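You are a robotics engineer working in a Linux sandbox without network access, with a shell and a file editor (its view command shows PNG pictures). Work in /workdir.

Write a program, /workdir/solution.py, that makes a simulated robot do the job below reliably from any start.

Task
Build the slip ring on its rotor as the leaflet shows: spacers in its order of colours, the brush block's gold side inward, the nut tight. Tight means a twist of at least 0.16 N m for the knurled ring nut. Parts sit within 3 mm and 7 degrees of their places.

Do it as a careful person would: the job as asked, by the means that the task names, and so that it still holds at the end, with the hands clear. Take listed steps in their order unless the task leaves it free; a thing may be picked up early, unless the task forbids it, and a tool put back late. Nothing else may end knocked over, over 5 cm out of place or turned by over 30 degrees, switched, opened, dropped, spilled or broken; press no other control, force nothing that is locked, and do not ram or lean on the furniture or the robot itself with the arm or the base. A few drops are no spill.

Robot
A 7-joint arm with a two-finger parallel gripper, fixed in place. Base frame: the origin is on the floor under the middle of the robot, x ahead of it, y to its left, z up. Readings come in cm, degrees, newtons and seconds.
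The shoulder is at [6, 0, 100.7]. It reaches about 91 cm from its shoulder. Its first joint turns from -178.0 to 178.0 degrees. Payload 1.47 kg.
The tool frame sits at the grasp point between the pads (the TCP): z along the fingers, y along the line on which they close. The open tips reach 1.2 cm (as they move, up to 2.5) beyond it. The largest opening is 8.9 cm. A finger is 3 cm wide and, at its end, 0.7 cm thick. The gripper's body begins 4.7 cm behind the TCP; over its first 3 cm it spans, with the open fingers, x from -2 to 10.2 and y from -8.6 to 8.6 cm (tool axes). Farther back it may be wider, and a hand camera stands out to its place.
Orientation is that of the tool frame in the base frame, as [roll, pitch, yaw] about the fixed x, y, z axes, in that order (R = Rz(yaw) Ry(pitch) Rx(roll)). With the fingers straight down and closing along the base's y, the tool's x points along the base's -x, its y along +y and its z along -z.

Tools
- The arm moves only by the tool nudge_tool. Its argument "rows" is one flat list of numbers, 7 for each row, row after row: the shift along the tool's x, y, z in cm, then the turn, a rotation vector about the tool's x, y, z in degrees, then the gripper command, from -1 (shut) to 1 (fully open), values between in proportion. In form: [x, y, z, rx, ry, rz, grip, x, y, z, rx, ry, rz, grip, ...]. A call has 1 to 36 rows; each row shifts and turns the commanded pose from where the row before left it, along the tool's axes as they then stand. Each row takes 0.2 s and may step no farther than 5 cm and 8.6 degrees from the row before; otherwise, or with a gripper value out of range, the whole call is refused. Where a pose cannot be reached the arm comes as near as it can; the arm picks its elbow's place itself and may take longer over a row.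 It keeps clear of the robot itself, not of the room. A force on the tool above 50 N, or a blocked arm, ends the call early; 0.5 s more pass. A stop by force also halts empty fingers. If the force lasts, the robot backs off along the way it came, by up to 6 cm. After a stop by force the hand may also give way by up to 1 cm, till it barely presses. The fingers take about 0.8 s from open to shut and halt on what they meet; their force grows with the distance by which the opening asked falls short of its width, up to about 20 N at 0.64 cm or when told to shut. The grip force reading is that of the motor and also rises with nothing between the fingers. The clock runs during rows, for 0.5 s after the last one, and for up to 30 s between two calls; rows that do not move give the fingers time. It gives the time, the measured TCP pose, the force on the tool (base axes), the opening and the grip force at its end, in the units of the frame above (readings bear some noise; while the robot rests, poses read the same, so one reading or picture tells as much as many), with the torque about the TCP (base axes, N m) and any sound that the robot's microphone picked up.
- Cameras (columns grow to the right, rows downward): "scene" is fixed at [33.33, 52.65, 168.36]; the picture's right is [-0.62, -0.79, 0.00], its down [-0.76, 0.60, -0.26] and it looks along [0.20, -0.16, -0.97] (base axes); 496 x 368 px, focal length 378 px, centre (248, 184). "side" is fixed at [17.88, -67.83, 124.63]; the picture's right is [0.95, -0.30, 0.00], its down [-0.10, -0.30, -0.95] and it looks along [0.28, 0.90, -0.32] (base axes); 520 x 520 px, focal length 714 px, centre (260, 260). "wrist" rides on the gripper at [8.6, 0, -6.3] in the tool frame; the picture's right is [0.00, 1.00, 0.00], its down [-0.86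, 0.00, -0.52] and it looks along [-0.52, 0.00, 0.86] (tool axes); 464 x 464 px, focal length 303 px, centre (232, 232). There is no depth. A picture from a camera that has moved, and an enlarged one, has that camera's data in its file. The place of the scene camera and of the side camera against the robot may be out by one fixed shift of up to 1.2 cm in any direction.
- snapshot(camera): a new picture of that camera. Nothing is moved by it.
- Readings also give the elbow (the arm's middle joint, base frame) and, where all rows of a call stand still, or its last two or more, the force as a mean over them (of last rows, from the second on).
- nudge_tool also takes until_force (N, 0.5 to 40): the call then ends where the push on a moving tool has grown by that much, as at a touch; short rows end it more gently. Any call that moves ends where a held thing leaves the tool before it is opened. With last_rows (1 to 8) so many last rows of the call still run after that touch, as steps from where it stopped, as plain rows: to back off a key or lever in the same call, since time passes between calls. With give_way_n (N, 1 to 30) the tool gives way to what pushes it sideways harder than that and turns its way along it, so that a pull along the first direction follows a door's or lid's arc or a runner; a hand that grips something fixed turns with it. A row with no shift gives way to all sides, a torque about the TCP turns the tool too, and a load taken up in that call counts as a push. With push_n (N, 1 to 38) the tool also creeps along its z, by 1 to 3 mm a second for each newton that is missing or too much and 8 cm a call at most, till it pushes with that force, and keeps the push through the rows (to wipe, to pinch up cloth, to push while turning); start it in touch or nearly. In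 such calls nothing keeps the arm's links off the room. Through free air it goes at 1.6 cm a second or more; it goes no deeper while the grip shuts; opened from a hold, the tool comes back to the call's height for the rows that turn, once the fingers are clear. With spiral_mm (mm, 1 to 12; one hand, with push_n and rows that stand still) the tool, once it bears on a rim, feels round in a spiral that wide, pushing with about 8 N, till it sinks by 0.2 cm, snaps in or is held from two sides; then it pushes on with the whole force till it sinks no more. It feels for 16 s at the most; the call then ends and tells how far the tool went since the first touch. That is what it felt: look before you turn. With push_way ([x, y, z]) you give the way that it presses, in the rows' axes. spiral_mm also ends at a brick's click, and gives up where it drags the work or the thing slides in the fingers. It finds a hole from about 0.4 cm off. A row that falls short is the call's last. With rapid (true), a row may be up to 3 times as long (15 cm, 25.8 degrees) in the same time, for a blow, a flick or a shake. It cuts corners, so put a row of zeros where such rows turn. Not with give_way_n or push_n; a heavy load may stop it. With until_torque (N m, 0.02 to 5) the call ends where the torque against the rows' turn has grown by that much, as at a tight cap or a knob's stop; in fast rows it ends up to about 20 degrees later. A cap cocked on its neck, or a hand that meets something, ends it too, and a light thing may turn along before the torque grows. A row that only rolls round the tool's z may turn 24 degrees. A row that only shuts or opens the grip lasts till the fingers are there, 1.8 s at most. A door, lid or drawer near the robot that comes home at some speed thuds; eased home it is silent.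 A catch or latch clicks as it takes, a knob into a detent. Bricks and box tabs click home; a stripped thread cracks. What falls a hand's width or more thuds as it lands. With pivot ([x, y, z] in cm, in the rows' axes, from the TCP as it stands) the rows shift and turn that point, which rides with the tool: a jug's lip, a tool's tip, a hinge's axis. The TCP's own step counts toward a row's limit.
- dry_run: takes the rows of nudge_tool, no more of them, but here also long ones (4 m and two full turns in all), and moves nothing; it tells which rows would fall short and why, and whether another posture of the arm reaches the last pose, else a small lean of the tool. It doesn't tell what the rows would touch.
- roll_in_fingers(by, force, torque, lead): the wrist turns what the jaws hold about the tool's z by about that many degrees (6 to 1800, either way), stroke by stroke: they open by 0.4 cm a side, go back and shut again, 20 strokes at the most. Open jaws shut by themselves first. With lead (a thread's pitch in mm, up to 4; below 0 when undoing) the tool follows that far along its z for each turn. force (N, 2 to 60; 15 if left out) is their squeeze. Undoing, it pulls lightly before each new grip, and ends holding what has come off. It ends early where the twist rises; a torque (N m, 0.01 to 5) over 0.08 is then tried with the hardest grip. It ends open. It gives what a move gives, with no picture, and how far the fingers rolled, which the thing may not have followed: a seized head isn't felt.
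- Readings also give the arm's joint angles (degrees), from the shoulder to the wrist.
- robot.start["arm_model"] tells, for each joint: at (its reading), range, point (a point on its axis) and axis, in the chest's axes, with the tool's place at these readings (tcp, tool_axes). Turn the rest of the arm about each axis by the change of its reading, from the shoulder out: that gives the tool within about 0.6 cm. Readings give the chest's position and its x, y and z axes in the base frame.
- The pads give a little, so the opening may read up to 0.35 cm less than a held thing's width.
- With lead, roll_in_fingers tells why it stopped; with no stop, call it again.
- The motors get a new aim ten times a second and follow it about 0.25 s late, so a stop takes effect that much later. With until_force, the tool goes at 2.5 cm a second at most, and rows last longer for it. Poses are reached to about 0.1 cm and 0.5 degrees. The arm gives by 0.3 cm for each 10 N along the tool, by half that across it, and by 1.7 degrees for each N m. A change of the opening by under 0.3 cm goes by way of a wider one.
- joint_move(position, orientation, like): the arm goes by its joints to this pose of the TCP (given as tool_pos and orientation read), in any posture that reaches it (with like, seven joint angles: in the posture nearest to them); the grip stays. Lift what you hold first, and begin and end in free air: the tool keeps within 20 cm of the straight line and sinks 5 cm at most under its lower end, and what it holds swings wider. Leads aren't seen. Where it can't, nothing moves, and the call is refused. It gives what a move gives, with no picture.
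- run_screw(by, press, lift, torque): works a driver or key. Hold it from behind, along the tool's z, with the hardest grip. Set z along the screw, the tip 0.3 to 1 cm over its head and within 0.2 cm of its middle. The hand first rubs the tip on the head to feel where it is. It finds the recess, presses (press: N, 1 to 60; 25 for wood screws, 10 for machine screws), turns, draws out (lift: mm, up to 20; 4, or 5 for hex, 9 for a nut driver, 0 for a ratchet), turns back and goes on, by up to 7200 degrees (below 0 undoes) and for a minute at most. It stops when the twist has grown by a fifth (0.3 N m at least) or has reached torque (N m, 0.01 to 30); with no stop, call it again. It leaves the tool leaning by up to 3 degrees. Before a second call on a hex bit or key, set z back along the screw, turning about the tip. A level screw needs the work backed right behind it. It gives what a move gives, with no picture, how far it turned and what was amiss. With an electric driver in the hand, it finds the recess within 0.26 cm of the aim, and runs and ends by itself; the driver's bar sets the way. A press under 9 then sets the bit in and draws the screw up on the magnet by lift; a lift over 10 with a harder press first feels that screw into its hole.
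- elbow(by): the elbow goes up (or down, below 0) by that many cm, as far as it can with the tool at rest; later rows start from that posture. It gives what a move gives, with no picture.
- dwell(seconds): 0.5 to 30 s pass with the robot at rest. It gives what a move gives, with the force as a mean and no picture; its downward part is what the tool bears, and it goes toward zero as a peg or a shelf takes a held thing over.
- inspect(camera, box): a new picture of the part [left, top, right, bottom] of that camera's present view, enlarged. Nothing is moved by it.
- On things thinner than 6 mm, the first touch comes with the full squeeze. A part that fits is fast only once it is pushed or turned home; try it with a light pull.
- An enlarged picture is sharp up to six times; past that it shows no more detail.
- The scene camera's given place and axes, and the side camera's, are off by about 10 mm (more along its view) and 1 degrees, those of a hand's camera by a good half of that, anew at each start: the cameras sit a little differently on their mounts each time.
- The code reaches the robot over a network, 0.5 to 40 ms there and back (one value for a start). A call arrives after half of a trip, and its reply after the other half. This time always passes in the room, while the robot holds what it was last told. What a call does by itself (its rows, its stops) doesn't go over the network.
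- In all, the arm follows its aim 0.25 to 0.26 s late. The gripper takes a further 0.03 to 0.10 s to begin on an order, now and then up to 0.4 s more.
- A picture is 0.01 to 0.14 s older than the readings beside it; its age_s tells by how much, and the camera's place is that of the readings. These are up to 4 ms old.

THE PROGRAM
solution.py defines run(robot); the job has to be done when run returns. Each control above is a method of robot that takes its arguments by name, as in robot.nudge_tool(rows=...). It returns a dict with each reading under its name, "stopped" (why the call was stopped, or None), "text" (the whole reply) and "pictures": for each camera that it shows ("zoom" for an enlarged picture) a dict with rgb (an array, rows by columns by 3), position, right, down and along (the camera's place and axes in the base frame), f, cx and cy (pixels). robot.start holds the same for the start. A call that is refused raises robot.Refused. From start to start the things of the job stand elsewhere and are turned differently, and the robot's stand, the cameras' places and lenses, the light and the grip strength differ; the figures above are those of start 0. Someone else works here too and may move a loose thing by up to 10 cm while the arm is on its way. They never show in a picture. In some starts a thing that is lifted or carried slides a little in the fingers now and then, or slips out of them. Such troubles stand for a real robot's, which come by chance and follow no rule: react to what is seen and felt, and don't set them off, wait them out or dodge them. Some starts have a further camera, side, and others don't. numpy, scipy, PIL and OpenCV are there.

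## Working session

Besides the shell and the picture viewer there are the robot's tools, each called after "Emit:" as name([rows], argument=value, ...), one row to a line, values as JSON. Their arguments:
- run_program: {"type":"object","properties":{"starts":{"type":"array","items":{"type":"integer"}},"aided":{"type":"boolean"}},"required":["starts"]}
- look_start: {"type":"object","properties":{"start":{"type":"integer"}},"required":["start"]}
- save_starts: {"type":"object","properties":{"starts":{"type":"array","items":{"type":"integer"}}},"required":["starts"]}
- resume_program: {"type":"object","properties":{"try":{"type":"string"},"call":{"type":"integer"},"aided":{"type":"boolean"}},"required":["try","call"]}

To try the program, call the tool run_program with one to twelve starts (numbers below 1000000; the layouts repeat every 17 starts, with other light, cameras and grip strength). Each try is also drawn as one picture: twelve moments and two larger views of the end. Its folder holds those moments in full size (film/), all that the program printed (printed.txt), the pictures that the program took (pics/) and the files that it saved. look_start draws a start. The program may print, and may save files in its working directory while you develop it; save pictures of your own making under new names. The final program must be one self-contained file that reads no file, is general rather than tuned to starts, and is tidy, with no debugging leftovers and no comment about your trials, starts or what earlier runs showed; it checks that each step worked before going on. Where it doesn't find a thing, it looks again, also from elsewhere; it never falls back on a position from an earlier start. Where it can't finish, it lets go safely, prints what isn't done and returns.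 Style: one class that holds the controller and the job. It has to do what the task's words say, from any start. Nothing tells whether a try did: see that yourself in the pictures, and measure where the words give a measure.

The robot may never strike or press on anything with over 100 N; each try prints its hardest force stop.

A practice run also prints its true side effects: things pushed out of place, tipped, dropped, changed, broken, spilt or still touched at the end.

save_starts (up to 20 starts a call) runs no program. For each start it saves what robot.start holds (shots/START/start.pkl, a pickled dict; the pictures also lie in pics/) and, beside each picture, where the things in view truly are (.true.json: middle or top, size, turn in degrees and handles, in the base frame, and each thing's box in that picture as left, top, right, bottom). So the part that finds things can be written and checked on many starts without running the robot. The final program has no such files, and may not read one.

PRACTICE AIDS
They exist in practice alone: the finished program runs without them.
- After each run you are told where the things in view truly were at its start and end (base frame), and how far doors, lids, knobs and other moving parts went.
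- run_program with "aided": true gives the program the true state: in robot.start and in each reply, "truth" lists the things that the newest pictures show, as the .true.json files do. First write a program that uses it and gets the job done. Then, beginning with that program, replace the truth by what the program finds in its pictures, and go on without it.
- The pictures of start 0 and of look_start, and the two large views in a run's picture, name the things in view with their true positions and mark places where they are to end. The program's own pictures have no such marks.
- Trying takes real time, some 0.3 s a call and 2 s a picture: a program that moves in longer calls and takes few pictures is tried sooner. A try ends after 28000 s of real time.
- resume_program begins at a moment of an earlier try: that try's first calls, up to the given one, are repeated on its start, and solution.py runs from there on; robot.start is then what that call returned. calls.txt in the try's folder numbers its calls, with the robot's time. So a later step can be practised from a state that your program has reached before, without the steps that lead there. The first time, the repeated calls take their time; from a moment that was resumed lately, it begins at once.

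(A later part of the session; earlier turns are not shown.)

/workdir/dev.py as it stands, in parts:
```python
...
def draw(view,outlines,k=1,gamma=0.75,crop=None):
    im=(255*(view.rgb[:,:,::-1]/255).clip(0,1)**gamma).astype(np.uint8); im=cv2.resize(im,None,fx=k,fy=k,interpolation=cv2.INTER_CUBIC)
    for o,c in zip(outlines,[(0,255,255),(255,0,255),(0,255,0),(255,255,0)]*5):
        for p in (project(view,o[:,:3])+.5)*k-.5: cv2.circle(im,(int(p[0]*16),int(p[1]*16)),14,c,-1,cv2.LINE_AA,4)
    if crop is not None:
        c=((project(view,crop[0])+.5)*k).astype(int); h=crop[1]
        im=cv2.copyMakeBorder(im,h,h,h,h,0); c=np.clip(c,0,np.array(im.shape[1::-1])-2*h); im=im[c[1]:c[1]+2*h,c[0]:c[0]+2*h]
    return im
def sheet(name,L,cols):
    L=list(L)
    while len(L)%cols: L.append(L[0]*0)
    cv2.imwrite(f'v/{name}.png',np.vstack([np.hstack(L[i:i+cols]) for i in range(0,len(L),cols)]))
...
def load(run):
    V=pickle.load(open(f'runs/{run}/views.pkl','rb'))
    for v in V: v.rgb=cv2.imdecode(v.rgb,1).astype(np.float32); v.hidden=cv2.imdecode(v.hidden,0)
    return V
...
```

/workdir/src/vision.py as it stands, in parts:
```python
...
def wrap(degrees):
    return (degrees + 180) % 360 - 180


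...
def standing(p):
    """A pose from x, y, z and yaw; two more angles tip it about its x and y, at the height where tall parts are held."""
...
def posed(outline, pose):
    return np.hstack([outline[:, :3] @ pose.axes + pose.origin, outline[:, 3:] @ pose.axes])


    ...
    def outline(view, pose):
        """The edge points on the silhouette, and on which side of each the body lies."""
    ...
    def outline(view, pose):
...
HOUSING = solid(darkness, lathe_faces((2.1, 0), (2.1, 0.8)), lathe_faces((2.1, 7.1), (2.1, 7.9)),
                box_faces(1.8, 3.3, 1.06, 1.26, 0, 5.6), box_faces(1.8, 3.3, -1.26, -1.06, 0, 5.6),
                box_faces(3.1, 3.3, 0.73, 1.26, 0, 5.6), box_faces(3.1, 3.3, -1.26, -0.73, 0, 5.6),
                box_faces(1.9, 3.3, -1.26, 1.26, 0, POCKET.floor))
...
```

```bash
cd /workdir && sed -n 530,750p src/job.py
```

```text
        self.rise()
        self.opening = gap
        if self.travel(*pose) and self.settle(np.append(position[:2], self.position[2]), yaw, 0):
            self.lower(*pose, force=8, step=0.3)
        self.rise()

    def draw_clear(self, middle, target=None):
        """Draws a part that cannot be gripped where it lies into the open, with the shut fingertips on its top."""
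        top = middle + (middle[2] - self.table) * UP
        options = [(abs(tilt), self.bearing(top) + turn, tilt)
                   for turn in range(-180, 180, 15) for tilt in range(-40, 41, 10)]
        pose = self.plan(lambda yaw, tilt: pinch(top, 0, yaw, tilt), options, 0, target)
        self.rise()
        self.opening = 0
        if pose is None or not self.travel(*pose) or self.lower(pose[0] + UP, *pose[1:], step=0.5) > 0.5:
            return
        body = np.vstack([middle, pose[0] + hand_points(0) @ tool_axes(*pose[1:])])
        ways = [way for way in 4 * heading(np.arange(0, 360, 20)) if self.reaches(pose[0] + way, *pose[1:])
                and (middle + way - self.foot) @ heading(self.front) > -12]
        way = max(ways, key=lambda w: sum(self.clearance(body + w * k, target) for k in (0.5, 1)), default=0)
        if self.lower(pose[0] - 1.2 * UP, *pose[1:], force=3, step=0.15) > 0.1:
            self.move(self.position + way, step=0.4, push_n=4, push_way=(self.axes @ -UP).tolist())
        self.rise()

    # The rings

    def ring_grasp(self, thing):
        """Plans a grasp on a ring; in a tight place, with the ring nearer to one edge of the pads."""
        radius = RINGS[thing.kind][0]
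        liked = (0, 60, -60)[thing.tries % 3]
        options = [(3 * tilt + 0.1 * abs(turn - liked), self.bearing(thing.at) + turn, tilt)
                   for tilt in range(0, 46, 5) for turn in range(-180, 180, 10)]
        for aside, most in ((0, 45), (0.9, 5), (-0.9, 10)):
            pose = self.plan(lambda yaw, tilt: pinch(thing.at + aside * heading(yaw), 2 * radius, yaw, tilt),
                             [option for option in options if option[2] <= most], 2 * radius + 1.4, thing)
            if pose is not None:
                break
        return pose

    def take_ring(self, thing):
        """Comes down to a ring, checks from close by where and what it is, and takes it."""
        radius, height = RINGS[thing.kind]
        pose = self.ring_grasp(thing)
        if pose is None:
            self.draw_clear(thing.at + height / 2 * UP, thing)
            self.forget(thing)
            return False
        if not self.approach(thing, pose, 2 * radius, 4):
            return False
        view = self.picture(thing.at + height * UP, 4)
        xy, quality = search_pose([view], ring_shape(thing.kind), lambda p: upright(*p, self.table), [thing.at[:2]], 0.8)
        shift = np.append(xy - thing.at[:2], 0)
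        if quality < 0.45 or np.linalg.norm(shift) > (0.7 if quality > 0.62 else 0.25):
            self.rise()
            self.forget(thing)
            self.notice([self.picture()])
            return False
        thing.at, thing.yaw = thing.at + shift, pose[1]
        kind = ring_kind(view, thing.at + height * UP, radius)
        if kind != thing.kind:
            thing.kind = kind
            return False
        return self.grasp((pose[0] + shift, *pose[1:]), 2 * radius, thing.at)

    def put_ring(self, kind):
        """Carries the held ring to the shaft and slides it on as far as the hand can go."""
        low = self.foot + max(self.stack, 5.5) * UP
        options = [(abs(turn), self.bearing(self.foot) + turn, self.held.tilt) for turn in range(-160, 161, 10)]
        pose = self.plan(lambda yaw, _: self.carrying_pose(low, yaw)[0], options, self.gap + 1.2, self.foot)
        yaw = self.bearing(self.foot) if pose is None else pose[1]
        if not self.insert(self.foot + SHAFT_TOP * UP, 0.55 if kind == "nut" else 1.4, lambda: yaw,
                           lambda: self.see_held(ring_shape(kind), 0.5, RINGS[kind][0] + 1.1, 0.01, 0.62)):
            return False
        under_palm = (self.held.origin[2] + 4.7) / np.cos(np.radians(self.tilt)) - 0.8
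        self.push_home(self.table + max(self.stack - 0.1, SHAFT_TOP - under_palm))
        return True

    def ring_lift(self, kind):
        """How far above its place a ring of this kind sits on the shaft, or None if it is not seen there."""
        radius, height = RINGS[kind]
        seat = self.foot + self.stack * UP
        for turn in (0, 70, -70):
            if turn or abs(self.tilt) > 10 or np.linalg.norm((self.position - seat)[:2]) > 2:
                self.travel(seat, self.bearing(seat) + turn, 0)
            view = self.picture(seat + 1.5 * UP, 4)
            view.hidden |= paint(view, post(0.7, self.stack + height, SHAFT_TOP) + self.foot)
            fits = [fit_pose([view], ring_shape(kind, True), standing, seat + lift * UP, (0.15, 0.1, 0.06), [0.03, 0.03, 0.3])
                    for lift in (0, 0.3, 0.6)]
            for p, quality in sorted(fits, key=lambda fit: -fit[1])[:1]:
                if quality > 0.65 and p[2] > seat[2] - 0.45 and ring_kind(view, p + height * UP, radius) == kind:
                    return p[2] - seat[2]
        return None

    def seat_ring(self, kind):
        """Whether the ring is in its place on the shaft, after a light press if it is not at first."""
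        lift = self.ring_lift(kind)
        if lift is None or lift > 0.3:
            self.press(self.foot + max(self.stack + RINGS[kind][1], SHAFT_TOP - 6.8) * UP, self.bearing(self.foot), 1.8)
            lift = self.ring_lift(kind)
        if lift is not None and lift > 0.3:
            raise RuntimeError("it does not go down to its place")
        return lift is not None

    # The housing and the brush block

    def measure(self, shape, middle, seeds, spread, slack, pose_of=standing, least=0.45, turned=0):
        """Fits a part to enlarged views from several sides. Gives its pose, or None, and the views."""
        views = []
        covering = np.concatenate([post(2.8, 1.8, FLANGE_TOP), post(1.7, 0, self.stack), post(0.7, 0, SHAFT_TOP)]) + self.foot
        if self.stand is not None:
            covering = np.concatenate([covering, STAND @ self.stand.axes + self.stand.origin])
        for side in (125, -125, 60, -60):
            if self.aim(middle, side + turned, -5, 26):
                views.append(self.picture(middle, 5.3 + spread))
                views[-1].hidden |= paint(views[-1], covering)
                if len(views) >= 2:
                    p, quality = search_pose(views, shape, pose_of, seeds, spread, slack)
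                    if quality > least:
                        return p, views
                    if quality < least - 0.2:
                        break
        return None, views

    def measure_housing(self, at, heights):
        seeds = [[*at[:2], self.table + height, turn] for height in heights for turn in range(0, 360, 10)]
        return self.measure(HOUSING, np.array(seeds[0][:3]) + 3.8 * UP, seeds, 1.2, [1, 1, 0.1, 20])[0]

    def tall_grasp(self, target, p, width, height, offset, turns):
        """Plans a grasp on an upright part such that the hand can also turn it to face away from the leaflet.

        The fingertips come to that height on it, offset outward. Turns are the camera's sides, with their costs.
        """
        def place(yaw, tilt):
            return p[:3] + offset * heading(p[3]) + height * UP - tip_depth(width) * tool_axes(yaw, tilt)[2]

        turns = [(turn, cost + 2 * self.strain(self.foot, self.front + 180 + turn)) for turn, cost in turns]
        options = [(3 * abs(tilt) + cost + 0.1 * abs(wrap(p[3] + turn - self.bearing(p))), p[3] + turn, tilt)
                   for turn, cost in turns for tilt in range(-30, 31, 3)]
        return self.plan(place, options, width + 1.4, target)

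    def take_tall(self, thing, shape, p, pose, width, above):
        """Comes down over an upright part, checks that it is still there, and takes it."""
        if not self.approach(thing, pose, width, above):
            return False
        view = self.picture(p[:3] + 4 * UP, 6)
        now, quality = fit_pose([view], shape, standing, p, (0.3, 0.15, 0.08), [0.3, 0.3, 0.02, 1, 0.1, 0.1][:len(p)])
        if quality < 0.35 or np.linalg.norm(now[:2] - p[:2]) > 0.3:
            self.rise()
            self.forget(thing)
            return False
        thing.at, thing.yaw = standing(p).origin, pose[1]
        return self.grasp(pose, width, thing.at, p[3])

    def housing_grasp(self, target, p):
        turns = [(side + turn, 0.5 * abs(turn)) for side in (0, 180) for turn in range(-25, 26, 5)]
        return self.tall_grasp(target, p, 4.2, HOUSING_HEIGHT - 3.2, 0, turns)

    def take_housing(self, thing):
        p = self.measure_housing(thing.at, [0])
        if p is None:
            self.forget(thing)
            return False
        return self.take_tall(thing, HOUSING, p, self.housing_grasp(thing, p), 4.2, 4.2)

    def see_housing(self):
        """Measures the housing on the rotor while its pocket is empty."""
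        self.housing = self.measure_housing(self.foot, [FLANGE_TOP, FLANGE_TOP + 0.6])
        return self.housing

    def housing_turn(self):
        """How far the housing's pocket is from facing away from the leaflet."""
        return abs(wrap(self.housing[3] - self.front - 180))

    def true_up_housing(self, look):
        """Corrects the housing until it is down and faces the right way; look() measures it anew."""
        seat = self.foot + FLANGE_TOP * UP
        for tolerance in (3.2, 3.2, 4, 4.5, 5):
            if self.housing[2] < seat[2] + 0.2 and self.housing_turn() < tolerance:
                return
            p = np.array([*seat[:2], *self.housing[2:]])
            pose = self.housing_grasp(self.foot, p)
            self.rise()
            self.opening = 5.6
            if pose is not None and self.travel(*pose) and self.grasp(pose, 4.2, p[:3], p[3]):
                with suppress(InterruptedError):
                    self.move(*self.carrying_pose(p[:3], self.front + 180 - self.held.spin), until_torque=0.3)
                    self.push_home(seat[2] - 0.1)
                self.release()
            if look() is None:
                break
        raise RuntimeError("the housing does not sit in its place")

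    def put_housing(self, _):
        if not self.insert(self.foot + self.stack * UP, 1.5, lambda: self.front + 180 - self.held.spin,
                           lambda: self.see_held(HOUSING, 5, 5.5, 5, 0.45)):
            return False
        self.push_home(self.table + FLANGE_TOP - 0.1)
        return True

    def seat_housing(self, _):
        if self.see_housing() is None:
            return False
        self.true_up_housing(self.see_housing)
        return True

    def take_block(self, thing):
        """Takes the brush block. Its pose has x toward the silver side, which is to face outward."""
        tips = [(0, 0)] + [tip for angle in (7, -7, 15, -15) for tip in ((angle, 0), (0, angle))]
        seeds = [[*thing.at[:2], self.table + height, turn, *tip]
                 for height in (0.2, 1.1) for turn in range(0, 180, 15) for tip in tips]
        p, views = self.measure(BLOCK_IN_STAND, np.append(thing.at[:2], self.table + 4.2), seeds, 1.6,
                                [1, 1, 0.3, 20, 5, 5], least=0.64)
        if p is None:
            self.forget(thing)
            return False
        faces = [block_face(view, standing(p)) for view in views]
        for turn in (0, 180, 30, 210, -30, 150):
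            if abs(sum(faces)) < 2 and self.aim(p[:3] + 4 * UP, wrap(p[3] + turn - self.bearing(p)), -10, 24):
                faces.append(block_face(self.picture(p[:3] + 4 * UP, 5), standing(p)))
        if abs(sum(faces)) < 2:
            return False
```

```bash
cd /workdir && sed -n 1,330p src/vision.py
```

```text
"""Builds a slip ring on its rotor as the leaflet shows. Lengths are in cm, angles in degrees."""
from contextlib import suppress
from types import SimpleNamespace as Record

import cv2
import numpy as np
from scipy.ndimage import gaussian_filter1d, maximum_filter
from scipy.optimize import least_squares
from scipy.spatial.transform import Rotation

UP = np.array([0.0, 0.0, 1.0])

# The hand, with its camera's place and direction in the tool frame.
FULL_GAP = 8.9
CAMERA = np.array([8.6, 0.0, -6.3])
GAZE = np.array([-0.5176, 0.0, 0.8556])

# The kit: parts as (radius, height), the rotor's heights above the bench.
HUES = {"red": (357, 14), "purple": (290, 35), "green": (135, 40), "blue": (222, 25)}
RINGS = {"bearing": (1.6, 1.0), "brass": (1.4, 0.9), "cover": (2.05, 0.8), "nut": (1.5, 1.2),
         **{colour: (1.5, 0.8) for colour in HUES}}
SIZES = {**RINGS, "housing": (3.5, 7.9), "block": (1.2, 6.6)}
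OUTLINES = {"housing": [(2.5, 7.9), (3.6, 5.7)], "block": [(1.3, 7.1), (2.8, 1.9)]}    # with pocket or stand
BORE = 0.63
HOUSING_HEIGHT = 7.9
BLOCK_HEIGHT = 6.6
POCKET = Record(out=2.6, floor=0.8, top=5.6)
FLANGE_MIDDLE = 2.1
FLANGE_TOP = 2.4
SHAFT_TOP = 12.3
NUT_PITCH_MM = 1.0
NUT_TORQUES = (0.2,) * 6 + (0.18,) * 5    # N m, call by call; a weak grip may slip before the higher one

# The bench's rough height, which the calibration refines.
BENCH = 74.0

# The leaflet: its lean, half its width, its height, its line spacing, and how far right of its middle the spacers show.
LEAN = np.radians(30)
LEAFLET = Record(half=21.3, top=28, line=8.8, icons=4.05)

# What stands round the rotor, placed (back, left) from it. Boxes have half their depth and width, and their height:
# the holder's plate and socket, then a tray and a row of sockets of the neighbouring jobs, whose leaflets follow.
FIXED_BOXES = ((0, 0, 3.5, 5, 0.5), (0, 0, 2.9, 2.9, 1.8), (-8, 42.5, 5.5, 7, 3), (20, -49, 5, 20, 7))
OTHER_LEAFLETS = ((8, 57), (22, -57))


# Geometry

def wrap(degrees):
    return (degrees + 180) % 360 - 180


def heading(degrees):
    a = np.radians(degrees)
    return np.stack([np.cos(a), np.sin(a), 0 * a], -1)


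def upright(x, y, z, yaw=0.0):
    return Record(origin=np.array([x, y, z], float), axes=np.array([heading(yaw), heading(yaw + 90), UP]))


def standing(p):
    """A pose from x, y, z and yaw; two more angles tip it about its x and y, at the height where tall parts are held."""
    pose = upright(*p[:4])
    if len(p) > 4:
        pose.axes = Rotation.from_rotvec(p[4:] @ pose.axes[:2], degrees=True).apply(pose.axes)
        pose.origin += 5.5 * (UP - pose.axes[2])
    return pose


def leaning(p, middle):
    """A pose from the place of the point that far up its axis, the way and angle of its lean, and its spin."""
    axes = Rotation.from_euler("ZYZ", p[3:], degrees=True).as_matrix().T
    return Record(origin=p[:3] - middle * axes[2], axes=axes)


def posed(outline, pose):
    return np.hstack([outline[:, :3] @ pose.axes + pose.origin, outline[:, 3:] @ pose.axes])


def circle(centre, radius, angles, axes=np.eye(3)):
    """Points on a circle and its tangents there, as one array of six columns."""
    return np.hstack([centre + radius * heading(angles) @ axes, heading(angles + 90) @ axes])


def segment(a, b, count):
    steps = (np.arange(count)[:, None] + 1) / (count + 1)
    return np.hstack([a + (b - a) * steps, np.tile((b - a) / np.linalg.norm(b - a), (count, 1))])


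def box_faces(x0, x1, y0, y1, z0, z1):
    corners = np.array([[x, y, z] for x in (x0, x1) for y in (y0, y1) for z in (z0, z1)], float)
    return corners[[[0, 1, 3, 2], [4, 5, 7, 6], [0, 1, 5, 4], [2, 3, 7, 6], [0, 2, 6, 4], [1, 3, 7, 5]]]


def lathe_faces(*profile, sides=48):
    """The faces swept by a profile of (radius, height) points round the z axis."""
    ring = heading(np.linspace(0, 360, sides + 1))
    levels = [r * ring + z * UP for r, z in profile]
    return np.concatenate([np.stack([a[:-1], a[1:], b[1:], b[:-1]], 1) for a, b in zip(levels, levels[1:])])


# Pictures

def make_view(picture, mount):
    axes = np.array([picture["right"], picture["down"], picture["along"]], float)
    view = Record(rgb=picture["rgb"].astype(np.float32), hidden=np.zeros(picture["rgb"].shape[:2], np.uint8),
                  given=(np.array(picture["position"], float), axes), f=picture["f"],
                  centre=np.array([picture["cx"], picture["cy"]]) - 0.5)
    return remount(view, mount)


def remount(view, mount):
    """Corrects a view's camera pose by the mount's error: a shift and a turn in the camera's axes."""
    position, axes = view.given
    view.pos = position + mount[:3] @ axes
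    view.axes = Rotation.from_rotvec(mount[3:], degrees=True).as_matrix() @ axes
    return view


def project(view, points):
    q = (points - view.pos) @ view.axes.T
    return view.centre + view.f * q[..., :2] / np.maximum(q[..., 2:], 1e-3)


def unproject(view, pixels, z):
    flat = (np.asarray(pixels, float) - view.centre) / view.f
    rays = np.concatenate([flat, np.ones_like(flat[..., :1])], -1) @ view.axes
    return view.pos + rays * (z - view.pos[2]) / np.minimum(rays[..., 2:], -1e-3)


def triangulate(views, pixels):
    matrix, target = np.zeros((3, 3)), np.zeros(3)
    for view, pixel in zip(views, pixels):
        ray = np.append((pixel - view.centre) / view.f, 1) @ view.axes
        flatten = np.eye(3) - np.outer(ray, ray) / (ray @ ray)
        matrix, target = matrix + flatten, target + flatten @ view.pos
    return np.linalg.solve(matrix, target)


def pixels_per_cm(view, point):
    return view.f / np.linalg.norm(point - view.pos)


def in_frame(view, pixels, margin=2):
    size = np.array(view.rgb.shape[1::-1])
    return np.all((pixels > margin) & (pixels < size - 1 - margin), -1)


def sample(image, pixels):
    grid = pixels.astype(np.float32).reshape(pixels.shape[0], -1, 2)
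    values = cv2.remap(image, grid, None, cv2.INTER_LINEAR, borderMode=cv2.BORDER_REPLICATE)
    return values.reshape(pixels.shape[:-1] + image.shape[2:])


def plan_view(view, z, scale, limit=42):
    """The picture laid onto the level plane at z: its image and each pixel's place in the room."""
    h, w = view.rgb.shape[:2]
    middle = unproject(view, [w / 2, h / 2], z)
    corners = unproject(view, [[0, 0], [w, 0], [0, h], [w, h]], z)
    low, high = np.maximum(corners.min(0), middle - limit), np.minimum(corners.max(0), middle + limit)
    x, y = np.meshgrid(np.arange(low[0], high[0], 1 / scale), np.arange(low[1], high[1], 1 / scale))
    places = np.stack([x, y, np.full_like(x, z)], -1)
    pixels = project(view, places)
    shrink = pixels_per_cm(view, middle) / scale
    source = cv2.GaussianBlur(view.rgb, (0, 0), 0.4 * shrink) if shrink > 1.5 else view.rgb
    return sample(source, pixels), places, in_frame(view, pixels)


def paint(view, faces, fine=1):
    """The mask that these faces cover in the view."""
    mask = np.zeros(np.array(view.rgb.shape[:2]) * fine, np.uint8)
    for corners in ((project(view, faces) + 0.5) * fine - 0.5).clip(-2e4, 2e4):
        cv2.fillConvexPoly(mask, np.int32(corners * 16 + 0.5), 1, cv2.LINE_8, 4)
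    return mask


def shown(view, pixels):
    return in_frame(view, pixels) & (sample(view.hidden, pixels) == 0)


def hsv(rgb):
    return np.moveaxis(cv2.cvtColor(np.float32(rgb) / 255, cv2.COLOR_RGB2HSV), -1, 0)


def blobs(mask):
    count, labels = cv2.connectedComponents(mask.astype(np.uint8))
    return [np.nonzero(labels == k) for k in range(1, count)]


def darkness(rgb):
    return -60 * np.log(rgb.mean(-1) + 20)


def blueness(rgb):
    return 200 * (rgb[..., 2] - rgb[..., 0]) / (rgb[..., 2] + rgb[..., 0] + 40)


def orangeness(rgb):
    return 300 * (rgb[..., 0] - rgb[..., 1]) / (rgb[..., 0] + rgb[..., 1] + 20)


def tones(rgb):
    return 24 * np.sqrt(rgb + 4)


# Shapes and the fitting of their poses

def directions(view, outline):
    pixels = project(view, outline[:, :3])
    along = project(view, outline[:, :3] + 0.01 * outline[:, 3:]) - pixels
    along /= np.linalg.norm(along, axis=1, keepdims=True) + 1e-9
    return pixels, along, along[:, ::-1] * [1, -1]


def solid(shade, *faces, above=-1.0):
    """A body of four-sided faces, brighter than its surroundings in the map shade(rgb) and seen above a height."""
    faces = np.concatenate(faces)
    ends = {tuple(sorted((tuple(a), tuple(b)))) for face in faces.round(4) for a, b in zip(face, np.roll(face, 1, 0))}
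    lines = [(np.array(a), np.array(b)) for a, b in sorted(ends) if a != b]
    edges = np.vstack([segment(a, b, max(1, int(np.linalg.norm(b - a) / 0.22))) for a, b in lines])
    edges = edges[edges[:, 2] > above]

    def outline(view, pose):
        """The edge points on the silhouette, and on which side of each the body lies."""
        mask = paint(view, faces @ pose.axes + pose.origin, 3).astype(np.float32)
        pixels, _, across = directions(view, posed(edges, pose))
        near, far = (sample(mask, (pixels + d * across) * 3 + 1) - sample(mask, (pixels - d * across) * 3 + 1)
                     for d in (0.7, 2.0))
        keep = near * far > 0.8
        return edges[keep], np.sign(near[keep])

    return Record(outline=outline, shade=shade, pitch=0.2)


def ring_shape(kind, mounted=False):
    """A ring's circular edges, in the frame of its underside. On the shaft only its top face counts."""
    radius, height = RINGS[kind]
    angles = np.linspace(0, 360, int(32 * radius), endpoint=False)
    rim, foot = (circle(z * UP, radius - 0.02, angles) for z in (height, 0))
    mouth, throat = (circle(z * UP, BORE, np.arange(0, 360, 15.0)) for z in (height - 0.07, 0.07))
    top = [rim] + [circle(height * UP, r, angles) for r in (1.347, 0.927) if kind == "bearing"]

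    def outline(view, pose):
        eye = pose.axes @ (view.pos - pose.origin)
        slant = eye[:2] / max(abs(eye[2]), 1.0) * height
        facing = foot[:, :2] @ slant > 0.12 * radius
        through = np.linalg.norm(throat[:, :2] + 0.85 * slant, axis=1) < BORE - 0.08
        points = np.vstack(top if mounted else [*top, foot[facing], mouth, throat[through]])
        if eye[2] < 0:
            points[:, 2] = height - points[:, 2]
        return points, None

    return Record(outline=outline, shade=tones, pitch=0.08)


PLATE = solid(blueness, box_faces(-3.5, 3.5, -5.0, 5.0, 0, 0.6))
FLANGE = solid(lambda rgb: -2 * blueness(rgb), lathe_faces((0, 1.8), (2.7, 1.8), (2.7, 2.4), (0, 2.4), sides=64))
HOUSING = solid(darkness, lathe_faces((2.1, 0), (2.1, 0.8)), lathe_faces((2.1, 7.1), (2.1, 7.9)),
                box_faces(1.8, 3.3, 1.06, 1.26, 0, 5.6), box_faces(1.8, 3.3, -1.26, -1.06, 0, 5.6),
                box_faces(3.1, 3.3, 0.73, 1.26, 0, 5.6), box_faces(3.1, 3.3, -1.26, -0.73, 0, 5.6),
                box_faces(1.9, 3.3, -1.26, 1.26, 0, POCKET.floor))
# The block's rounded edges make it look slimmer from aslant than it does face on, between the fingers.
BLOCK, BLOCK_IN_STAND, BLOCK_IN_POCKET = (
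    solid(orangeness, box_faces(-0.365, 0.365, -0.96, 0.96, 0, BLOCK_HEIGHT), above=low) for low in (-1, 1.6, 5.1))
BLOCK_IN_HAND = solid(orangeness, box_faces(-0.39, 0.39, -0.98, 0.98, 0, BLOCK_HEIGHT))
STAND = box_faces(-1.8, 1.8, -2.4, 2.4, -0.4, 1.6)


def post(radius, low, high):
    return lathe_faces((0, low), (radius, low), (radius, high), (0, high), sides=20)


def find_edges(view, image, outline, sides, reach):
    """For each point of an outline, the clearest edge within reach (cm) across it.

    With sides, only edges count at which the image rises toward that side.
    """
    pixels, along, across = directions(view, outline)
    per_cm = pixels_per_cm(view, outline[:, :3].mean(0))
    span = max(reach * per_cm, 1.5)
    steps = np.arange(-np.ceil(2 * span) - 4, np.ceil(2 * span) + 5) / 2
    strip = (pixels[:, None, None] + steps[None, :, None, None] * across[:, None, None]
             + np.arange(-1, 2)[None, None, :, None] * along[:, None, None])
    profile = sample(image, strip).mean(2)
    slope = 2 * gaussian_filter1d(profile, 1.4 * max(1, per_cm / 30), axis=1, order=1, mode="nearest")
    slope = np.linalg.norm(slope, axis=-1) if sides is None else np.maximum(slope * sides[:, None], 0)
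    summit = (slope >= np.roll(slope, 1, 1)) & (slope >= np.roll(slope, -1, 1)) & (np.abs(steps) <= span)
    best = np.argmax(summit * slope * np.exp(-(steps / span) ** 2), 1).clip(1, len(steps) - 2)
    index = np.arange(len(best))
    a, b, c = (slope[index, best + d] for d in (-1, 0, 1))
    offset = (steps[best] + 0.25 * (a - c) / np.minimum(a - 2 * b + c, -1e-6)) * summit[index, best]
    visible = shown(view, pixels)
    return Record(spot=pixels + across * offset[:, None], across=across / per_cm, visible=visible,
                  weight=summit[index, best] * visible * b ** 2 / (b ** 2 + 9))


def fit_pose(views, shape, pose_of, guess, reaches, slack=None):
    """Fits the pose pose_of(parameters) of a shape to the edges in the views.

    Gives the parameters and the share of the visible outline that lies on an edge.
    """
    guess = x = np.array(guess, float)
    slack = np.full(len(x), 20.0) if slack is None else np.asarray(slack, float)
    images = [shape.shade(view.rgb) for view in views]
    for reach in reaches:
        found = []
        for view, image in zip(views, images):
            outline, sides = shape.outline(view, pose_of(x))
            if len(outline):
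                found.append((view, outline, find_edges(view, image, posed(outline, pose_of(x)), sides, reach)))
        visible = sum(edge.visible.sum() for _, _, edge in found)
        if visible < 12:
            return x, 0.0
        weight = np.concatenate([edge.weight for _, _, edge in found])

        def misses(p):
            pose = pose_of(p)
            return np.concatenate([((project(view, posed(outline, pose)[:, :3]) - edge.spot) * edge.across).sum(1)
                                   for view, outline, edge in found])

        miss = misses(x)
        jacobian = np.stack([(misses(x + d) - miss) / 1e-3 for d in 1e-3 * np.eye(len(x))], 1)
        step = np.zeros(len(x))
        for _ in range(6):
            w = weight / ((reach / 3) ** 2 + (miss + jacobian @ step) ** 2)
            step = -np.linalg.solve((jacobian.T * w) @ jacobian + np.diag(slack ** -2),
                                    (jacobian.T * w) @ miss + (x - guess) / slack ** 2)
        x = x + step
    return x, float((weight * (np.abs(miss + jacobian @ step) < max(0.6 * reach, 0.05))).sum() / visible)
```

```bash
cd /workdir && sed -n 330,620p src/vision.py; cat src/devtail.py; cat dev.py
```

```text
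    return x, float((weight * (np.abs(miss + jacobian @ step) < max(0.6 * reach, 0.05))).sum() / visible)


def search_pose(views, shape, pose_of, seeds, spread, slack=None):
    """Tries each seed at all level shifts up to spread, then fits the most promising ones."""
    pitch = max(shape.pitch, spread / 13)
    steps = np.arange(-round(spread / pitch), round(spread / pitch) + 1) * pitch
    shifts = np.array([[dx, dy, 0] for dx in steps for dy in steps])
    images = [cv2.GaussianBlur(shape.shade(view.rgb), (0, 0), 1) for view in views]
    tried = []
    for seed in np.array(seeds, float):
        pose, contrasts = pose_of(seed), [np.zeros((len(shifts), 1))]
        for view, image in zip(views, images):
            outline, sides = shape.outline(view, pose)
            if len(outline) == 0:
                continue
            every = 1 + len(outline) // 200
            outline = posed(outline[::every], pose)
            step = directions(view, outline)[2] * max(1, 0.7 * pitch * pixels_per_cm(view, pose.origin))
            pixels = project(view, outline[:, :3] + shifts[:, None])
            rise = sample(image, pixels + step) - sample(image, pixels - step)
            rise = np.linalg.norm(rise, axis=-1) if sides is None else rise * sides[::every]
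            contrasts.append(shown(view, pixels) * np.tanh(rise / 30))
        scores = np.hstack(contrasts).mean(1)
        tried.append((scores.max(), np.concatenate([seed[:2] + shifts[scores.argmax(), :2], seed[2:]])))
    reaches = np.maximum([1.5 * pitch, pitch, 0.6 * pitch, 0.4 * shape.pitch], 0.05)
    fits = [fit_pose(views, shape, pose_of, start, reaches, slack) for _, start in sorted(tried, key=lambda t: -t[0])[:4]]
    return max(fits, key=lambda fit: fit[1])


def resting_ways(kind):
    """A part's shape, and the ways in which it may come to rest as (height of its middle, lean, spin)."""
    if kind == "housing":
        return HOUSING, [(3.95, 0, 0), (3.3, 90, 0)] + [(2.1, 90, spin) for spin in (75, 125, 180, -125, -75)]
    if kind == "block":
        propped = [(3.3 * np.cos(np.radians(lean)) + 0.4, lean, 0) for lean in (20, 32, 45, 58, 70, 80, 90)]
        return BLOCK, propped + [(3.3, 0, 0), (3.7, 0, 0), (4.2, 10, 0), (4.2, 14, 90), (1.0, 90, 90), (2.2, 90, 0)]
    radius, height = RINGS[kind]
    leans = np.radians([0, 15, 30, 45, 60, 75, 90])
    rests = [(radius * np.sin(lean) + height / 2 * np.cos(lean), np.degrees(lean), 0) for lean in leans]
    return ring_shape(kind), rests + [(height / 2 + 0.7, 0, 0), (height / 2 + 1.8, 0, 0), (radius + 0.6, 90, 0)]


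# Finding things

def edge_field(image, valid):
    """Edge direction as a doubled angle, with a weight that levels off for strong edges."""
    smooth = cv2.GaussianBlur(image, (0, 0), 0.7)
    gx, gy = (cv2.Sobel(smooth, cv2.CV_32F, *d, scale=1 / 8) for d in ((1, 0), (0, 1)))
    c, s, power = (gx * gx - gy * gy).sum(-1), 2 * (gx * gy).sum(-1), (gx * gx + gy * gy).sum(-1)
    weight = valid / (power + 40)
    return (c * weight).astype(np.float32), (s * weight).astype(np.float32)


def circle_score(field, radius, width=0.7):
    k = np.arange(-int(radius + 3), int(radius + 3) + 1)
    x, y = np.meshgrid(k, k)
    band = np.exp(-0.5 * ((np.hypot(x, y) - radius) / width) ** 2)
    band /= band.sum()
    angle = 2 * np.arctan2(y, x)
    return sum(cv2.filter2D(f, -1, band * wave(angle)) for f, wave in zip(field, (np.cos, np.sin)))


def peaks(score, least, spacing):
    rows, cols = np.nonzero((score == maximum_filter(score, spacing)) & (score > least))
    return sorted(zip(rows, cols), key=lambda rc: -score[rc])


def colour_name(rgb):
    """The name of a clear colour, or None for greys."""
    hue = hsv(np.reshape(rgb, (1, 1, 3)))[0, 0, 0]
    if np.ptp(rgb) < 0.25 * max(rgb) + 7:
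        return None
    for limit, name in ((18, "red"), (75, "brass"), (175, "green"), (250, "blue"), (335, "purple")):
        if hue < limit:
            return name
    return "red"


def ring_kind(view, top, radius):
    """Tells a ring by its size and the colours of its top face."""
    rounds = [project(view, circle(top, r, np.arange(0, 360, 10.0))[:, :3]) for r in (0.82, 1.14)]
    visible = shown(view, rounds[0]) & shown(view, rounds[1])
    inner, middle = (sample(view.rgb, pixels)[visible | ~visible.any()] for pixels in rounds)
    colour = np.median(middle, 0)
    if colour_name(colour) in HUES:
        return colour_name(colour)
    if np.median(inner.mean(1) - 1.22 * middle.mean(1)) > 6 and np.ptp(colour) < 0.3 * colour.max() + 8:
        return "bearing"
    if radius > 1.85:
        return "cover"
    yellow = colour_name(colour) == "brass" and (colour.max() > 70 or np.ptp(colour) > 0.55 * colour.max())
    return "brass" if yellow or colour.max() > 200 else "nut"


def ring_colour(view, middle, axes):
    """The spacer colour of a ring that lies in any way, or None if it is no spacer."""
    body = circle(middle, 1.1, np.arange(0, 360, 10.0), axes)[:, :3]
    name = colour_name(np.median(sample(view.rgb, project(view, body)), 0))
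    return name if name in HUES else None


def find_rings(view, table, scale=9):
    """All rings that lie flat on the table in this view."""
    image, places, valid = plan_view(view, table + 0.9, scale)
    field = edge_field(image, valid)
    radii = (1.38, 1.5, 1.6, 2.05)
    outer = np.stack([circle_score(field, r * scale) for r in radii])
    score = np.minimum(outer.max(0), 1.3 * circle_score(field, BORE * scale))
    rings = []
    for spot in peaks(score, 0.4, 2 * scale)[:25]:
        radius = radii[outer[(slice(None), *spot)].argmax()]
        kind = ring_kind(view, places[spot], radius)
        z = table + RINGS[kind][1]
        xy, _ = fit_pose([view], ring_shape(kind), lambda p: upright(*p, table),
                         unproject(view, project(view, places[spot]), z)[:2], (0.25, 0.15, 0.08))
        top = np.append(xy, z)
        rings.append(Record(kind=ring_kind(view, top, radius), top=top, pixel=project(view, top),
                            score=float(score[spot]), view=view))
    return rings


def find_plate(view, table):
    """The rotor's steel-blue plate with the dark flange in its middle: x, y and turn, or None."""
    image, places, valid = plan_view(view, table + 0.5, 6)
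    blue = blueness(cv2.GaussianBlur(image, (0, 0), 0.8))
    best, least = None, 0.4
    for level in (-24, -12, 0, 12, 24):
        mask = cv2.morphologyEx(np.uint8((blue > level) & valid), cv2.MORPH_OPEN, np.ones((3, 3)))
        for blob in blobs(mask):
            (x, y), (a, b), turn = cv2.minAreaRect(np.float32(places[blob][:, :2]))
            if not (6 < min(a, b) < 8.5 and 9 < max(a, b) < 11.5):
                continue
            pose, quality = fit_pose([view], PLATE, lambda p: upright(p[0], p[1], table, p[2]),
                                     [x, y, turn + 90 * (a > b)], (0.6, 0.3, 0.2))
            disc = circle(np.array([*pose[:2], table + 2.4]), 1.7, np.arange(0, 360, 20.0))[:, :3]
            middle = np.median(sample(view.rgb, project(view, disc)), 0)
            plate = np.median(image[blob], 0)
            steel = 0.3 * plate[2] < plate[0] and 0.65 * plate[2] < plate[1]
            if quality > least and steel and middle[2] < 0.85 * plate[2]:
                best, least = pose, quality
    return best


def find_housings(view, table):
    """Places where both of the housing's dark bands show as circles."""
    top, places, valid = plan_view(view, table + 7.5, 8)
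    scores = []
    for z in (7.5, 0.4):
        pixels = project(view, places * [1, 1, 0] + (table + z) * UP)
        scores.append(circle_score(edge_field(sample(view.rgb, pixels), in_frame(view, pixels)), 2.1 * 8, 1.2))
    score = np.minimum(scores[0], 1.5 * scores[1])
    return [Record(kind="housing", top=places[spot], score=float(score[spot]), view=view) for spot in peaks(score, 0.2, 24)[:4]]


def orange_mask(view):
    hue, saturation, value = hsv(cv2.GaussianBlur(view.rgb, (0, 0), 0.8))
    return (hue > 11) & (hue < 31) & (saturation > 0.45) & (value > 0.2)


def find_blocks(view, table):
    """Places of orange patches of the brush block's size."""
    found = []
    for rows, cols in blobs(orange_mask(view)):
        top = unproject(view, [cols.mean(), rows.mean()], table + 4.6)
        area = len(rows) / pixels_per_cm(view, top) ** 2
        if 1.0 < area < 16 and in_frame(view, np.stack([cols, rows], -1)).all() and not view.hidden[rows, cols].any():
            found.append(Record(kind="block", top=top, score=float(min(area, 5) / 5), view=view))
    return found


def find_strays(view, table):
    """Places where edges crowd as they do on a small thing, however it lies."""
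    image, places, valid = plan_view(view, table + 1.3, 6)
    edges = np.hypot(*edge_field(image, valid))
    score = cv2.GaussianBlur(edges, (0, 0), 6) - cv2.GaussianBlur(edges, (0, 0), 15)
    return [Record(top=places[spot], score=float(score[spot]), view=view) for spot in peaks(score, 0.08, 15)]


def sight_flange(view, foot):
    """A sharp sighting of the flange's middle, or None."""
    view.hidden |= paint(view, post(1.2, FLANGE_TOP, SHAFT_TOP) + foot)
    at, quality = search_pose([view], FLANGE, standing, [foot], 0.6, [1, 1, 0.3])
    top = at + FLANGE_MIDDLE * UP
    return Record(kind="flange", top=top, pixel=project(view, top), view=view) if quality > 0.5 else None


def group(rings, within):
    """Gathers sightings of the same ring, the clearest first."""
    groups = []
    for ring in sorted(rings, key=lambda r: -r.score):
        near = [g for g in groups if np.linalg.norm(g[0].top[:2] - ring.top[:2]) < within]
        if not near:
            groups.append([ring])
        elif all(other.view is not ring.view for other in near[0]):
            near[0].append(ring)
    return groups


def calibrate(rings, marks, mount, table, within):
    """The mount's error and the table's height that make all sightings agree.

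    Marks are sharp sightings of the middle of the rotor's flange. Also gives the rotor's foot and each mark's miss.
    """
    groups = [[r for r in g if r.kind == g[0].kind] for g in group([r for r in rings if r.score > 0.55], within)]
    groups = [g for g in groups if len(g) >= 3] + [marks]
    seen = [r for g in groups for r in g]
    which = np.repeat(np.arange(len(groups)), [len(g) for g in groups])
    sharp = which == len(groups) - 1
    heights = np.array([FLANGE_MIDDLE if r.kind == "flange" else RINGS[r.kind][1] for r in seen])
    origins, axes = (np.array([r.view.given[i] for r in seen]) for i in (0, 1))
    rays = np.array([(r.pixel - r.view.centre) / r.view.f for r in seen])

    def misses(p):
        tops = np.column_stack([p[8:].reshape(-1, 2)[which], p[6] + heights + p[7] * ~sharp])
        q = Rotation.from_rotvec(p[3:6], degrees=True).apply(np.einsum("nij,nj->ni", axes, tops - origins) - p[:3])
        miss = (q[:, :2] - rays * q[:, 2:]) * np.where(sharp, 3, 1)[:, None]
        return np.concatenate([miss.ravel(), 0.02 * p[:6], 0.2 * p[7:8]])

    start = np.concatenate([mount, [table, 0], *[np.median([r.top[:2] for r in g], 0) for g in groups]])
    fit = least_squares(misses, least_squares(misses, start, loss="soft_l1", f_scale=0.1).x, loss="cauchy", f_scale=0.04)
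    return fit.x[:6], np.append(fit.x[-2:], fit.x[6]), np.abs(fit.fun[:-7]).reshape(-1, 2)[sharp].max(1) / 3


def read_leaflet(view, pose):
    """The spacers' colours in reading order and where each first shows on the sheet, or None."""
    across, up = np.meshgrid(np.arange(-25, 25, 0.1), np.arange(32, 13, -0.1))
    pixels = project(view, np.stack([up * np.sin(LEAN), -across, up * np.cos(LEAN)], -1) @ pose.axes + pose.origin)
    sheet = cv2.GaussianBlur(sample(view.rgb, pixels), (0, 0), 0.7)
    visible = shown(view, pixels)
    if visible.mean() < 0.3:
        return None
    paper = np.median(sheet[visible], 0)
    hue, saturation, value = hsv(sheet / paper * 128)
    icons = {}
    for colour, (middle, span) in HUES.items():
        mask = visible & (np.abs((hue - middle + 180) % 360 - 180) < span) & (saturation > 0.33) & (value > 0.1)
        mask = cv2.morphologyEx(np.uint8(mask), cv2.MORPH_CLOSE, np.ones((3, 3)))
        discs = [(rows, cols) for rows, cols in blobs(cv2.morphologyEx(mask, cv2.MORPH_OPEN, np.ones((4, 6))))
                 if 40 < len(rows) < 330 and np.ptp(cols) > 1.25 * np.ptp(rows)]
        if not discs:
            return None
        rows, cols = min(discs, key=lambda disc: disc[0].mean())
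        icons[colour] = (across[rows, cols].mean(), up[rows, cols].mean(), pixels[rows, cols].mean(0))
    highest = max(height for _, height, _ in icons.values())
    lines = {colour: (highest - height) / LEAFLET.line for colour, (_, height, _) in icons.items()}
    if any(abs(line - round(line)) > 0.2 for line in lines.values()):
        return None
    order = sorted(icons, key=lambda colour: (round(lines[colour]), icons[colour][0]))
    return Record(order=order, pixels=[icons[colour][2] for colour in order], view=view)


def leaflet_pose(first, second, table):
    """The middle of the leaflet's lower edge and the way it leans, from two readings made at different places."""
    icons = np.array([triangulate([first.view, second.view], pair) for pair in zip(first.pixels, second.pixels)])
    along = icons[1] - icons[0] + icons[3] - icons[2]
    back = np.degrees(np.arctan2(along[1], along[0])) + 90
    middle = icons.mean(0) + LEAFLET.icons * heading(back + 90)
    return upright(*middle - (middle[2] - table) * (np.tan(LEAN) * heading(back) + UP), back)


def block_metal(view, pose, heights):
    """Where the broad side of the block that faces the camera is metal, row by row, and which side that is."""
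    sight = (view.pos - pose.origin - 4 * pose.axes[2]) @ pose.axes.T
    side = np.sign(sight[0]) * (abs(sight[0]) > 0.25 * np.linalg.norm(sight))
    y, z = np.meshgrid(np.arange(-0.8, 0.81, 0.04), heights)
    pixels = project(view, np.stack([np.full_like(y, 0.44 * side), y, z], -1) @ pose.axes + pose.origin)
    face = orangeness(cv2.GaussianBlur(sample(view.rgb, pixels), (0, 0), 1))
    return ((face < 0.62 * np.median(face)) & shown(view, pixels)).sum(1) * 0.04, side


def block_face(view, pose):
    """Whether the block's +x side is the gold one (1) or the silver one (-1); 0 if this view doesn't tell.

    The gold brushes span most of the block's width, the silver tabs on its back less than half of it.
    """
    widths, side = block_metal(view, pose, np.arange(2.2, 5.4, 0.04))
    widest = np.sort(widths)[-5:].mean()
    return 0 if widest < 0.5 else side if widest > 1.15 else -side


def block_end(view, pose):
    """Above 0 if the block's +z end is its top: the three contacts lie a millimetre toward its foot."""
    offsets = np.arange(-0.56, 0.57, 0.04)
    contacts = [block_metal(view, pose, BLOCK_HEIGHT / 2 + height + offsets) for height in (-1.7, 0, 1.7)]
    return -np.median([abs(side) * widths @ offsets / max(widths.sum(), 1) for widths, side in contacts])


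# ---- development wrapper
import pickle, time, os, traceback, sys
np.set_printoptions(precision=2, suppress=True, linewidth=200)
_LOG = open("log.txt", "w")
_N = [0]
_VIEWS = []
def log(*a):
    print(*a, file=_LOG, flush=True)
class Proxy:
    def __init__(s, r): s._r = r; s.start = r.start; s.Refused = r.Refused
    def __getattr__(s, name):
        def call(**kw):
            r = getattr(s._r, name)(**kw); _N[0] += 1
            if name in ("snapshot", "inspect"):
                log(f"  #{_N[0]} {name} view{len(_VIEWS)}")
            else:
                o = {k: v for k, v in kw.items() if k != "rows"}
                extra = [l for l in r["text"].split("\n") if l.split(":")[0] not in ("t", "tool_pos", "orientation", "wrist_force", "mean force", "ft_torque", "finger_gap", "grasp_force", "joint angles", "elbow", "chest position", "chest axes", "joints allow a turn about the tool's z of")]
                log(f"  #{_N[0]} {name[:5]} n{len(kw.get('rows', [])) // 7} {o or ''} t{r.get('t')} {r.get('tool_pos')} {r.get('orientation')} F{r.get('mean force', r.get('wrist_force'))} gap{r.get('finger_gap')} j{[round(j) for j in r.get('joint angles', [])]}", *extra)
            return r
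        return call
def short(v):
    if isinstance(v, Record): return "<" + " ".join(f"{k}={short(x)}" for k, x in vars(v).items() if k in ("kind", "at", "order", "top")) + ">"
    if isinstance(v, (list, tuple)): return "(" + ", ".join(short(x) for x in v[:5]) + ")"
    if isinstance(v, (float, np.floating)): return f"{v:.2f}"
    if callable(v): return v.__name__
    return str(v)
def trace(owner, name, args=True):
    f = getattr(owner, name) if owner else globals()[name]
    def g(*a, **k):
        r = f(*a, **k)
        log(f"{name}({', '.join(short(x) for x in a[bool(owner):][:2]) if args else ''}) -> {short(r)}")
        return r
    setattr(owner, name, g) if owner else globals().__setitem__(name, g)
_picture = SlipRingJob.picture
def picture(self, *a, **k):
    v = _picture(self, *a, **k); v.n = len(_VIEWS); v.marks = []
    v.state = dict(position=self.position, axes=self.axes, gap=self.gap, call=_N[0], foot=self.foot, front=self.front, stack=self.stack, held=self.held and Record(**vars(self.held)))
    _VIEWS.append(v); return v
SlipRingJob.picture = picture
_fit = fit_pose
def fit_pose(views, shape, pose_of, guess, reaches, slack=None):
    x, q = _fit(views, shape, pose_of, guess, reaches, slack)
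    if len(x) > 2 or reaches[-1] < 0.06:
        for v in views:
            v.marks.append((q, posed(shape.outline(v, pose_of(x))[0], pose_of(x))[:, :3].astype(np.float32)))
    return x, q
_see = SlipRingJob.see_held
def see_held(self, *a):
    o, t, s = self.held.origin, self.held.tilt, self.held.spin; n = len(_VIEWS); r = _see(self, *a)
    log("HELD", self.held.thing.kind, r, self.held.origin, "moved", self.held.origin - o, f"tilt {self.held.tilt:.1f} ({self.held.tilt - t:+.1f}) spin {self.held.spin - s:+.1f} looks {len(_VIEWS) - n} q {max([m[0] for v in _VIEWS[n:] for m in v.marks] + [0]):.2f}")
    return r
SlipRingJob.see_held = see_held
_notice = SlipRingJob.notice
def notice(self, views):
    n = len(self.things); _notice(self, views)
    if len(self.things) > n: log("NEW", "; ".join(f"{t.kind} {t.at[:2]} {t.score:.1f}" for t in self.things[n:]))
SlipRingJob.notice = notice
for n in TRACE_M.split():
    if hasattr(SlipRingJob, n): trace(SlipRingJob, n)
for n in TRACE_F.split():
    if n in globals(): trace(None, n, False)
def run(robot):
    job = SlipRingJob(Proxy(robot)); t0 = time.time()
    try:
        DEV_MAIN(job)
    except Exception:
        log(traceback.format_exc()); print(traceback.format_exc()[-120:])
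    log("END foot", job.foot, "front", job.front, "leaflet", job.leaflet, "mount", job.mount, "real", round(time.time() - t0), "cpu", round(time.process_time()))
    for v in _VIEWS: v.rgb = cv2.imencode(".png", v.rgb.astype(np.uint8))[1]; v.hidden = cv2.imencode(".png", v.hidden)[1]
    pickle.dump(_VIEWS, open("views.pkl", "wb"))
import sys,pickle,time; sys.path.insert(0,'src')
from vision import *
np.set_printoptions(precision=3,suppress=True,linewidth=200)
def draw(view,outlines,k=1,gamma=0.75,crop=None):
    im=(255*(view.rgb[:,:,::-1]/255).clip(0,1)**gamma).astype(np.uint8); im=cv2.resize(im,None,fx=k,fy=k,interpolation=cv2.INTER_CUBIC)
    for o,c in zip(outlines,[(0,255,255),(255,0,255),(0,255,0),(255,255,0)]*5):
        for p in (project(view,o[:,:3])+.5)*k-.5: cv2.circle(im,(int(p[0]*16),int(p[1]*16)),14,c,-1,cv2.LINE_AA,4)
    if crop is not None:
        c=((project(view,crop[0])+.5)*k).astype(int); h=crop[1]
        im=cv2.copyMakeBorder(im,h,h,h,h,0); c=np.clip(c,0,np.array(im.shape[1::-1])-2*h); im=im[c[1]:c[1]+2*h,c[0]:c[0]+2*h]
    return im
def sheet(name,L,cols):
    L=list(L)
    while len(L)%cols: L.append(L[0]*0)
    cv2.imwrite(f'v/{name}.png',np.vstack([np.hstack(L[i:i+cols]) for i in range(0,len(L),cols)]))
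def get(T,n): return [t for t in T if t['name'].startswith(n)][0]
def load(run):
    V=pickle.load(open(f'runs/{run}/views.pkl','rb'))
    for v in V: v.rgb=cv2.imdecode(v.rgb,1).astype(np.float32); v.hidden=cv2.imdecode(v.hidden,0)
    return V
def show(v,size=400,marks=True):
    m=sorted(getattr(v,'marks',[]),key=lambda m:-m[0])[:1] if marks else []
    im=draw(v,[x[1] for x in m]); c,_=cv2.findContours(v.hidden,cv2.RETR_LIST,cv2.CHAIN_APPROX_NONE); cv2.drawContours(im,c,-1,(255,120,0),1)
    im=cv2.resize(im,(size,size),interpolation=cv2.INTER_AREA); cv2.putText(im,f'{v.n} '+(f'{m[0][0]:.2f}' if m else ''),(3,16),0,0.55,(0,0,255),2); return im
if __name__=='__main__':
    V=load(sys.argv[1]); idx=[int(i) for i in sys.argv[2:]]
    sheet('a',[show(V[i],400 if len(idx)<=8 else 320) for i in idx],min(len(idx),4 if len(idx)<=8 else 5))
```

```bash
cd /workdir && cat > h1.py <<'E'
from dev import *
D=pickle.load(open('data/hous.pkl','rb'))
print(len(D), vars(D[0]).keys())
for i,d in enumerate(D):
    if d.on: print(i,d.run,len(d.views),d.p, round(float(wrap(d.p[3]-d.front-180)),1) if d.p is not None else None, getattr(d,'block',None))
E
python3 h1.py; ls data; ls runs | tail -30; nproc
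```

```text
62 dict_keys(['run', 'on', 'views', 'at', 'p', 'foot', 'front', 'block'])
1 102 2 [ 56.4   32.98  76.31 180.61] 0.5 3.0607046791347443
5 104 2 [ 41.38  38.57  76.41 225.06] 0.3 0.604288502005943
8 105 2 [ 44.89  34.95  76.34 226.42] 1.4 2.3414444035721544
11 111 2 [ 30.81  35.06  76.27 225.57] 0.6 0.15321830859971897
14 112 2 [ 27.9  -44.84  76.27 135.3 ] 0.3 -2.491391879243025
17 113 2 [ 51.99  35.02  76.37 225.19] 0.2 1.9011200379478623
20 200 2 [ 55.58  31.46  76.32 226.2 ] 1.1 0.35796855680115414
22 202 2 [ 52.01  34.96  76.43 223.29] -1.7 -2.869534598549194
24 203 2 [ 41.39  38.47  76.33 224.37] -0.7 0.6575730852782158
26 204 2 [ 56.61  33.01  76.39 179.51] -0.5 0.949425124485515
28 205 2 [ 37.81  35.09  76.33 224.54] -0.4 -0.9915856894393187
30 209 2 [ 44.96  42.14  76.25 224.39] -0.8 -2.5180847978368774
32 211 2 [ 37.82  35.07  76.42 224.52] -0.4 -2.0021080023104787
34 212 2 [ 51.93  35.07  76.36 225.4 ] 0.4 -1.6310950336924748
36 301 2 [ 37.79  34.89  76.33 225.44] 0.4 -2.1709290137214907
38 302 2 [ 55.54  31.44  76.4  225.41] 0.4 1.0909528749820652
40 303 2 [ 27.99 -44.83  76.32 134.32] -0.6 -3.7653314752874394
42 304 2 [ 52.03  35.08  76.37 224.52] -0.5 -3.4400102212131856
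44 305 2 [ 41.42  38.65  76.3  225.4 ] 0.3 3.092582872942785
46 306 2 [ 56.55  32.92  76.26 179.53] -0.6 -2.497493229416108
48 307 2 [ 37.82  34.99  76.33 225.07] 0.1 -1.3662205664533644
50 308 2 [ 41.48  38.61  76.36 224.71] -0.3 -0.12322842485303909
52 309 2 [ 44.92  35.03  76.4  224.49] -0.7 -1.6924102084930155
54 310 2 [ 41.48  45.65  76.25 218.79] -6.4 None
55 310 2 [ 41.46  45.65  76.27 231.48] 6.3 None
56 310 2 [ 41.51  45.64  76.27 224.32] -0.9 -1.873189116706044
59 311 2 [ 44.88  42.07  76.33 225.15] 0.1 -0.03265727152904674
61 312 2 [ 41.27  45.55  76.28 224.24] -0.8 -2.0776434571755544
a10.pkl
a13.pkl
a4.pkl
a7.pkl
hous.pkl
020_start108
020_start114
020_start116
021_start118
021_start120
021_start124
021_start129
022_start129
023_start129
024_start124
025_start200
025_start202
025_start203
025_start204
025_start205
025_start209
025_start211
025_start212
026_start301
026_start302
026_start303
026_start304
026_start305
026_start306
026_start307
026_start308
026_start309
026_start310
026_start311
026_start312
2
```

```bash
cd /workdir && cat > h2.py <<'E'
from dev import *
D=pickle.load(open('data/hous.pkl','rb'))
L=[]
for i in (28,54,55,40):
    d=D[i]
    for v in d.views:
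        v.rgb=v.rgb.astype(np.float32)
        true=np.array([*d.foot[:2],d.foot[2]+2.4,d.front+180+(6 if i==55 else 0)])
        im=draw(v,[posed(HOUSING.outline(v,standing(true))[0],standing(true))[::3]],gamma=0.6)
        L.append(cv2.resize(im,(400,400),interpolation=cv2.INTER_AREA))
sheet('a',L,4)
E
python3 h2.py
```

```text
(no output)
```

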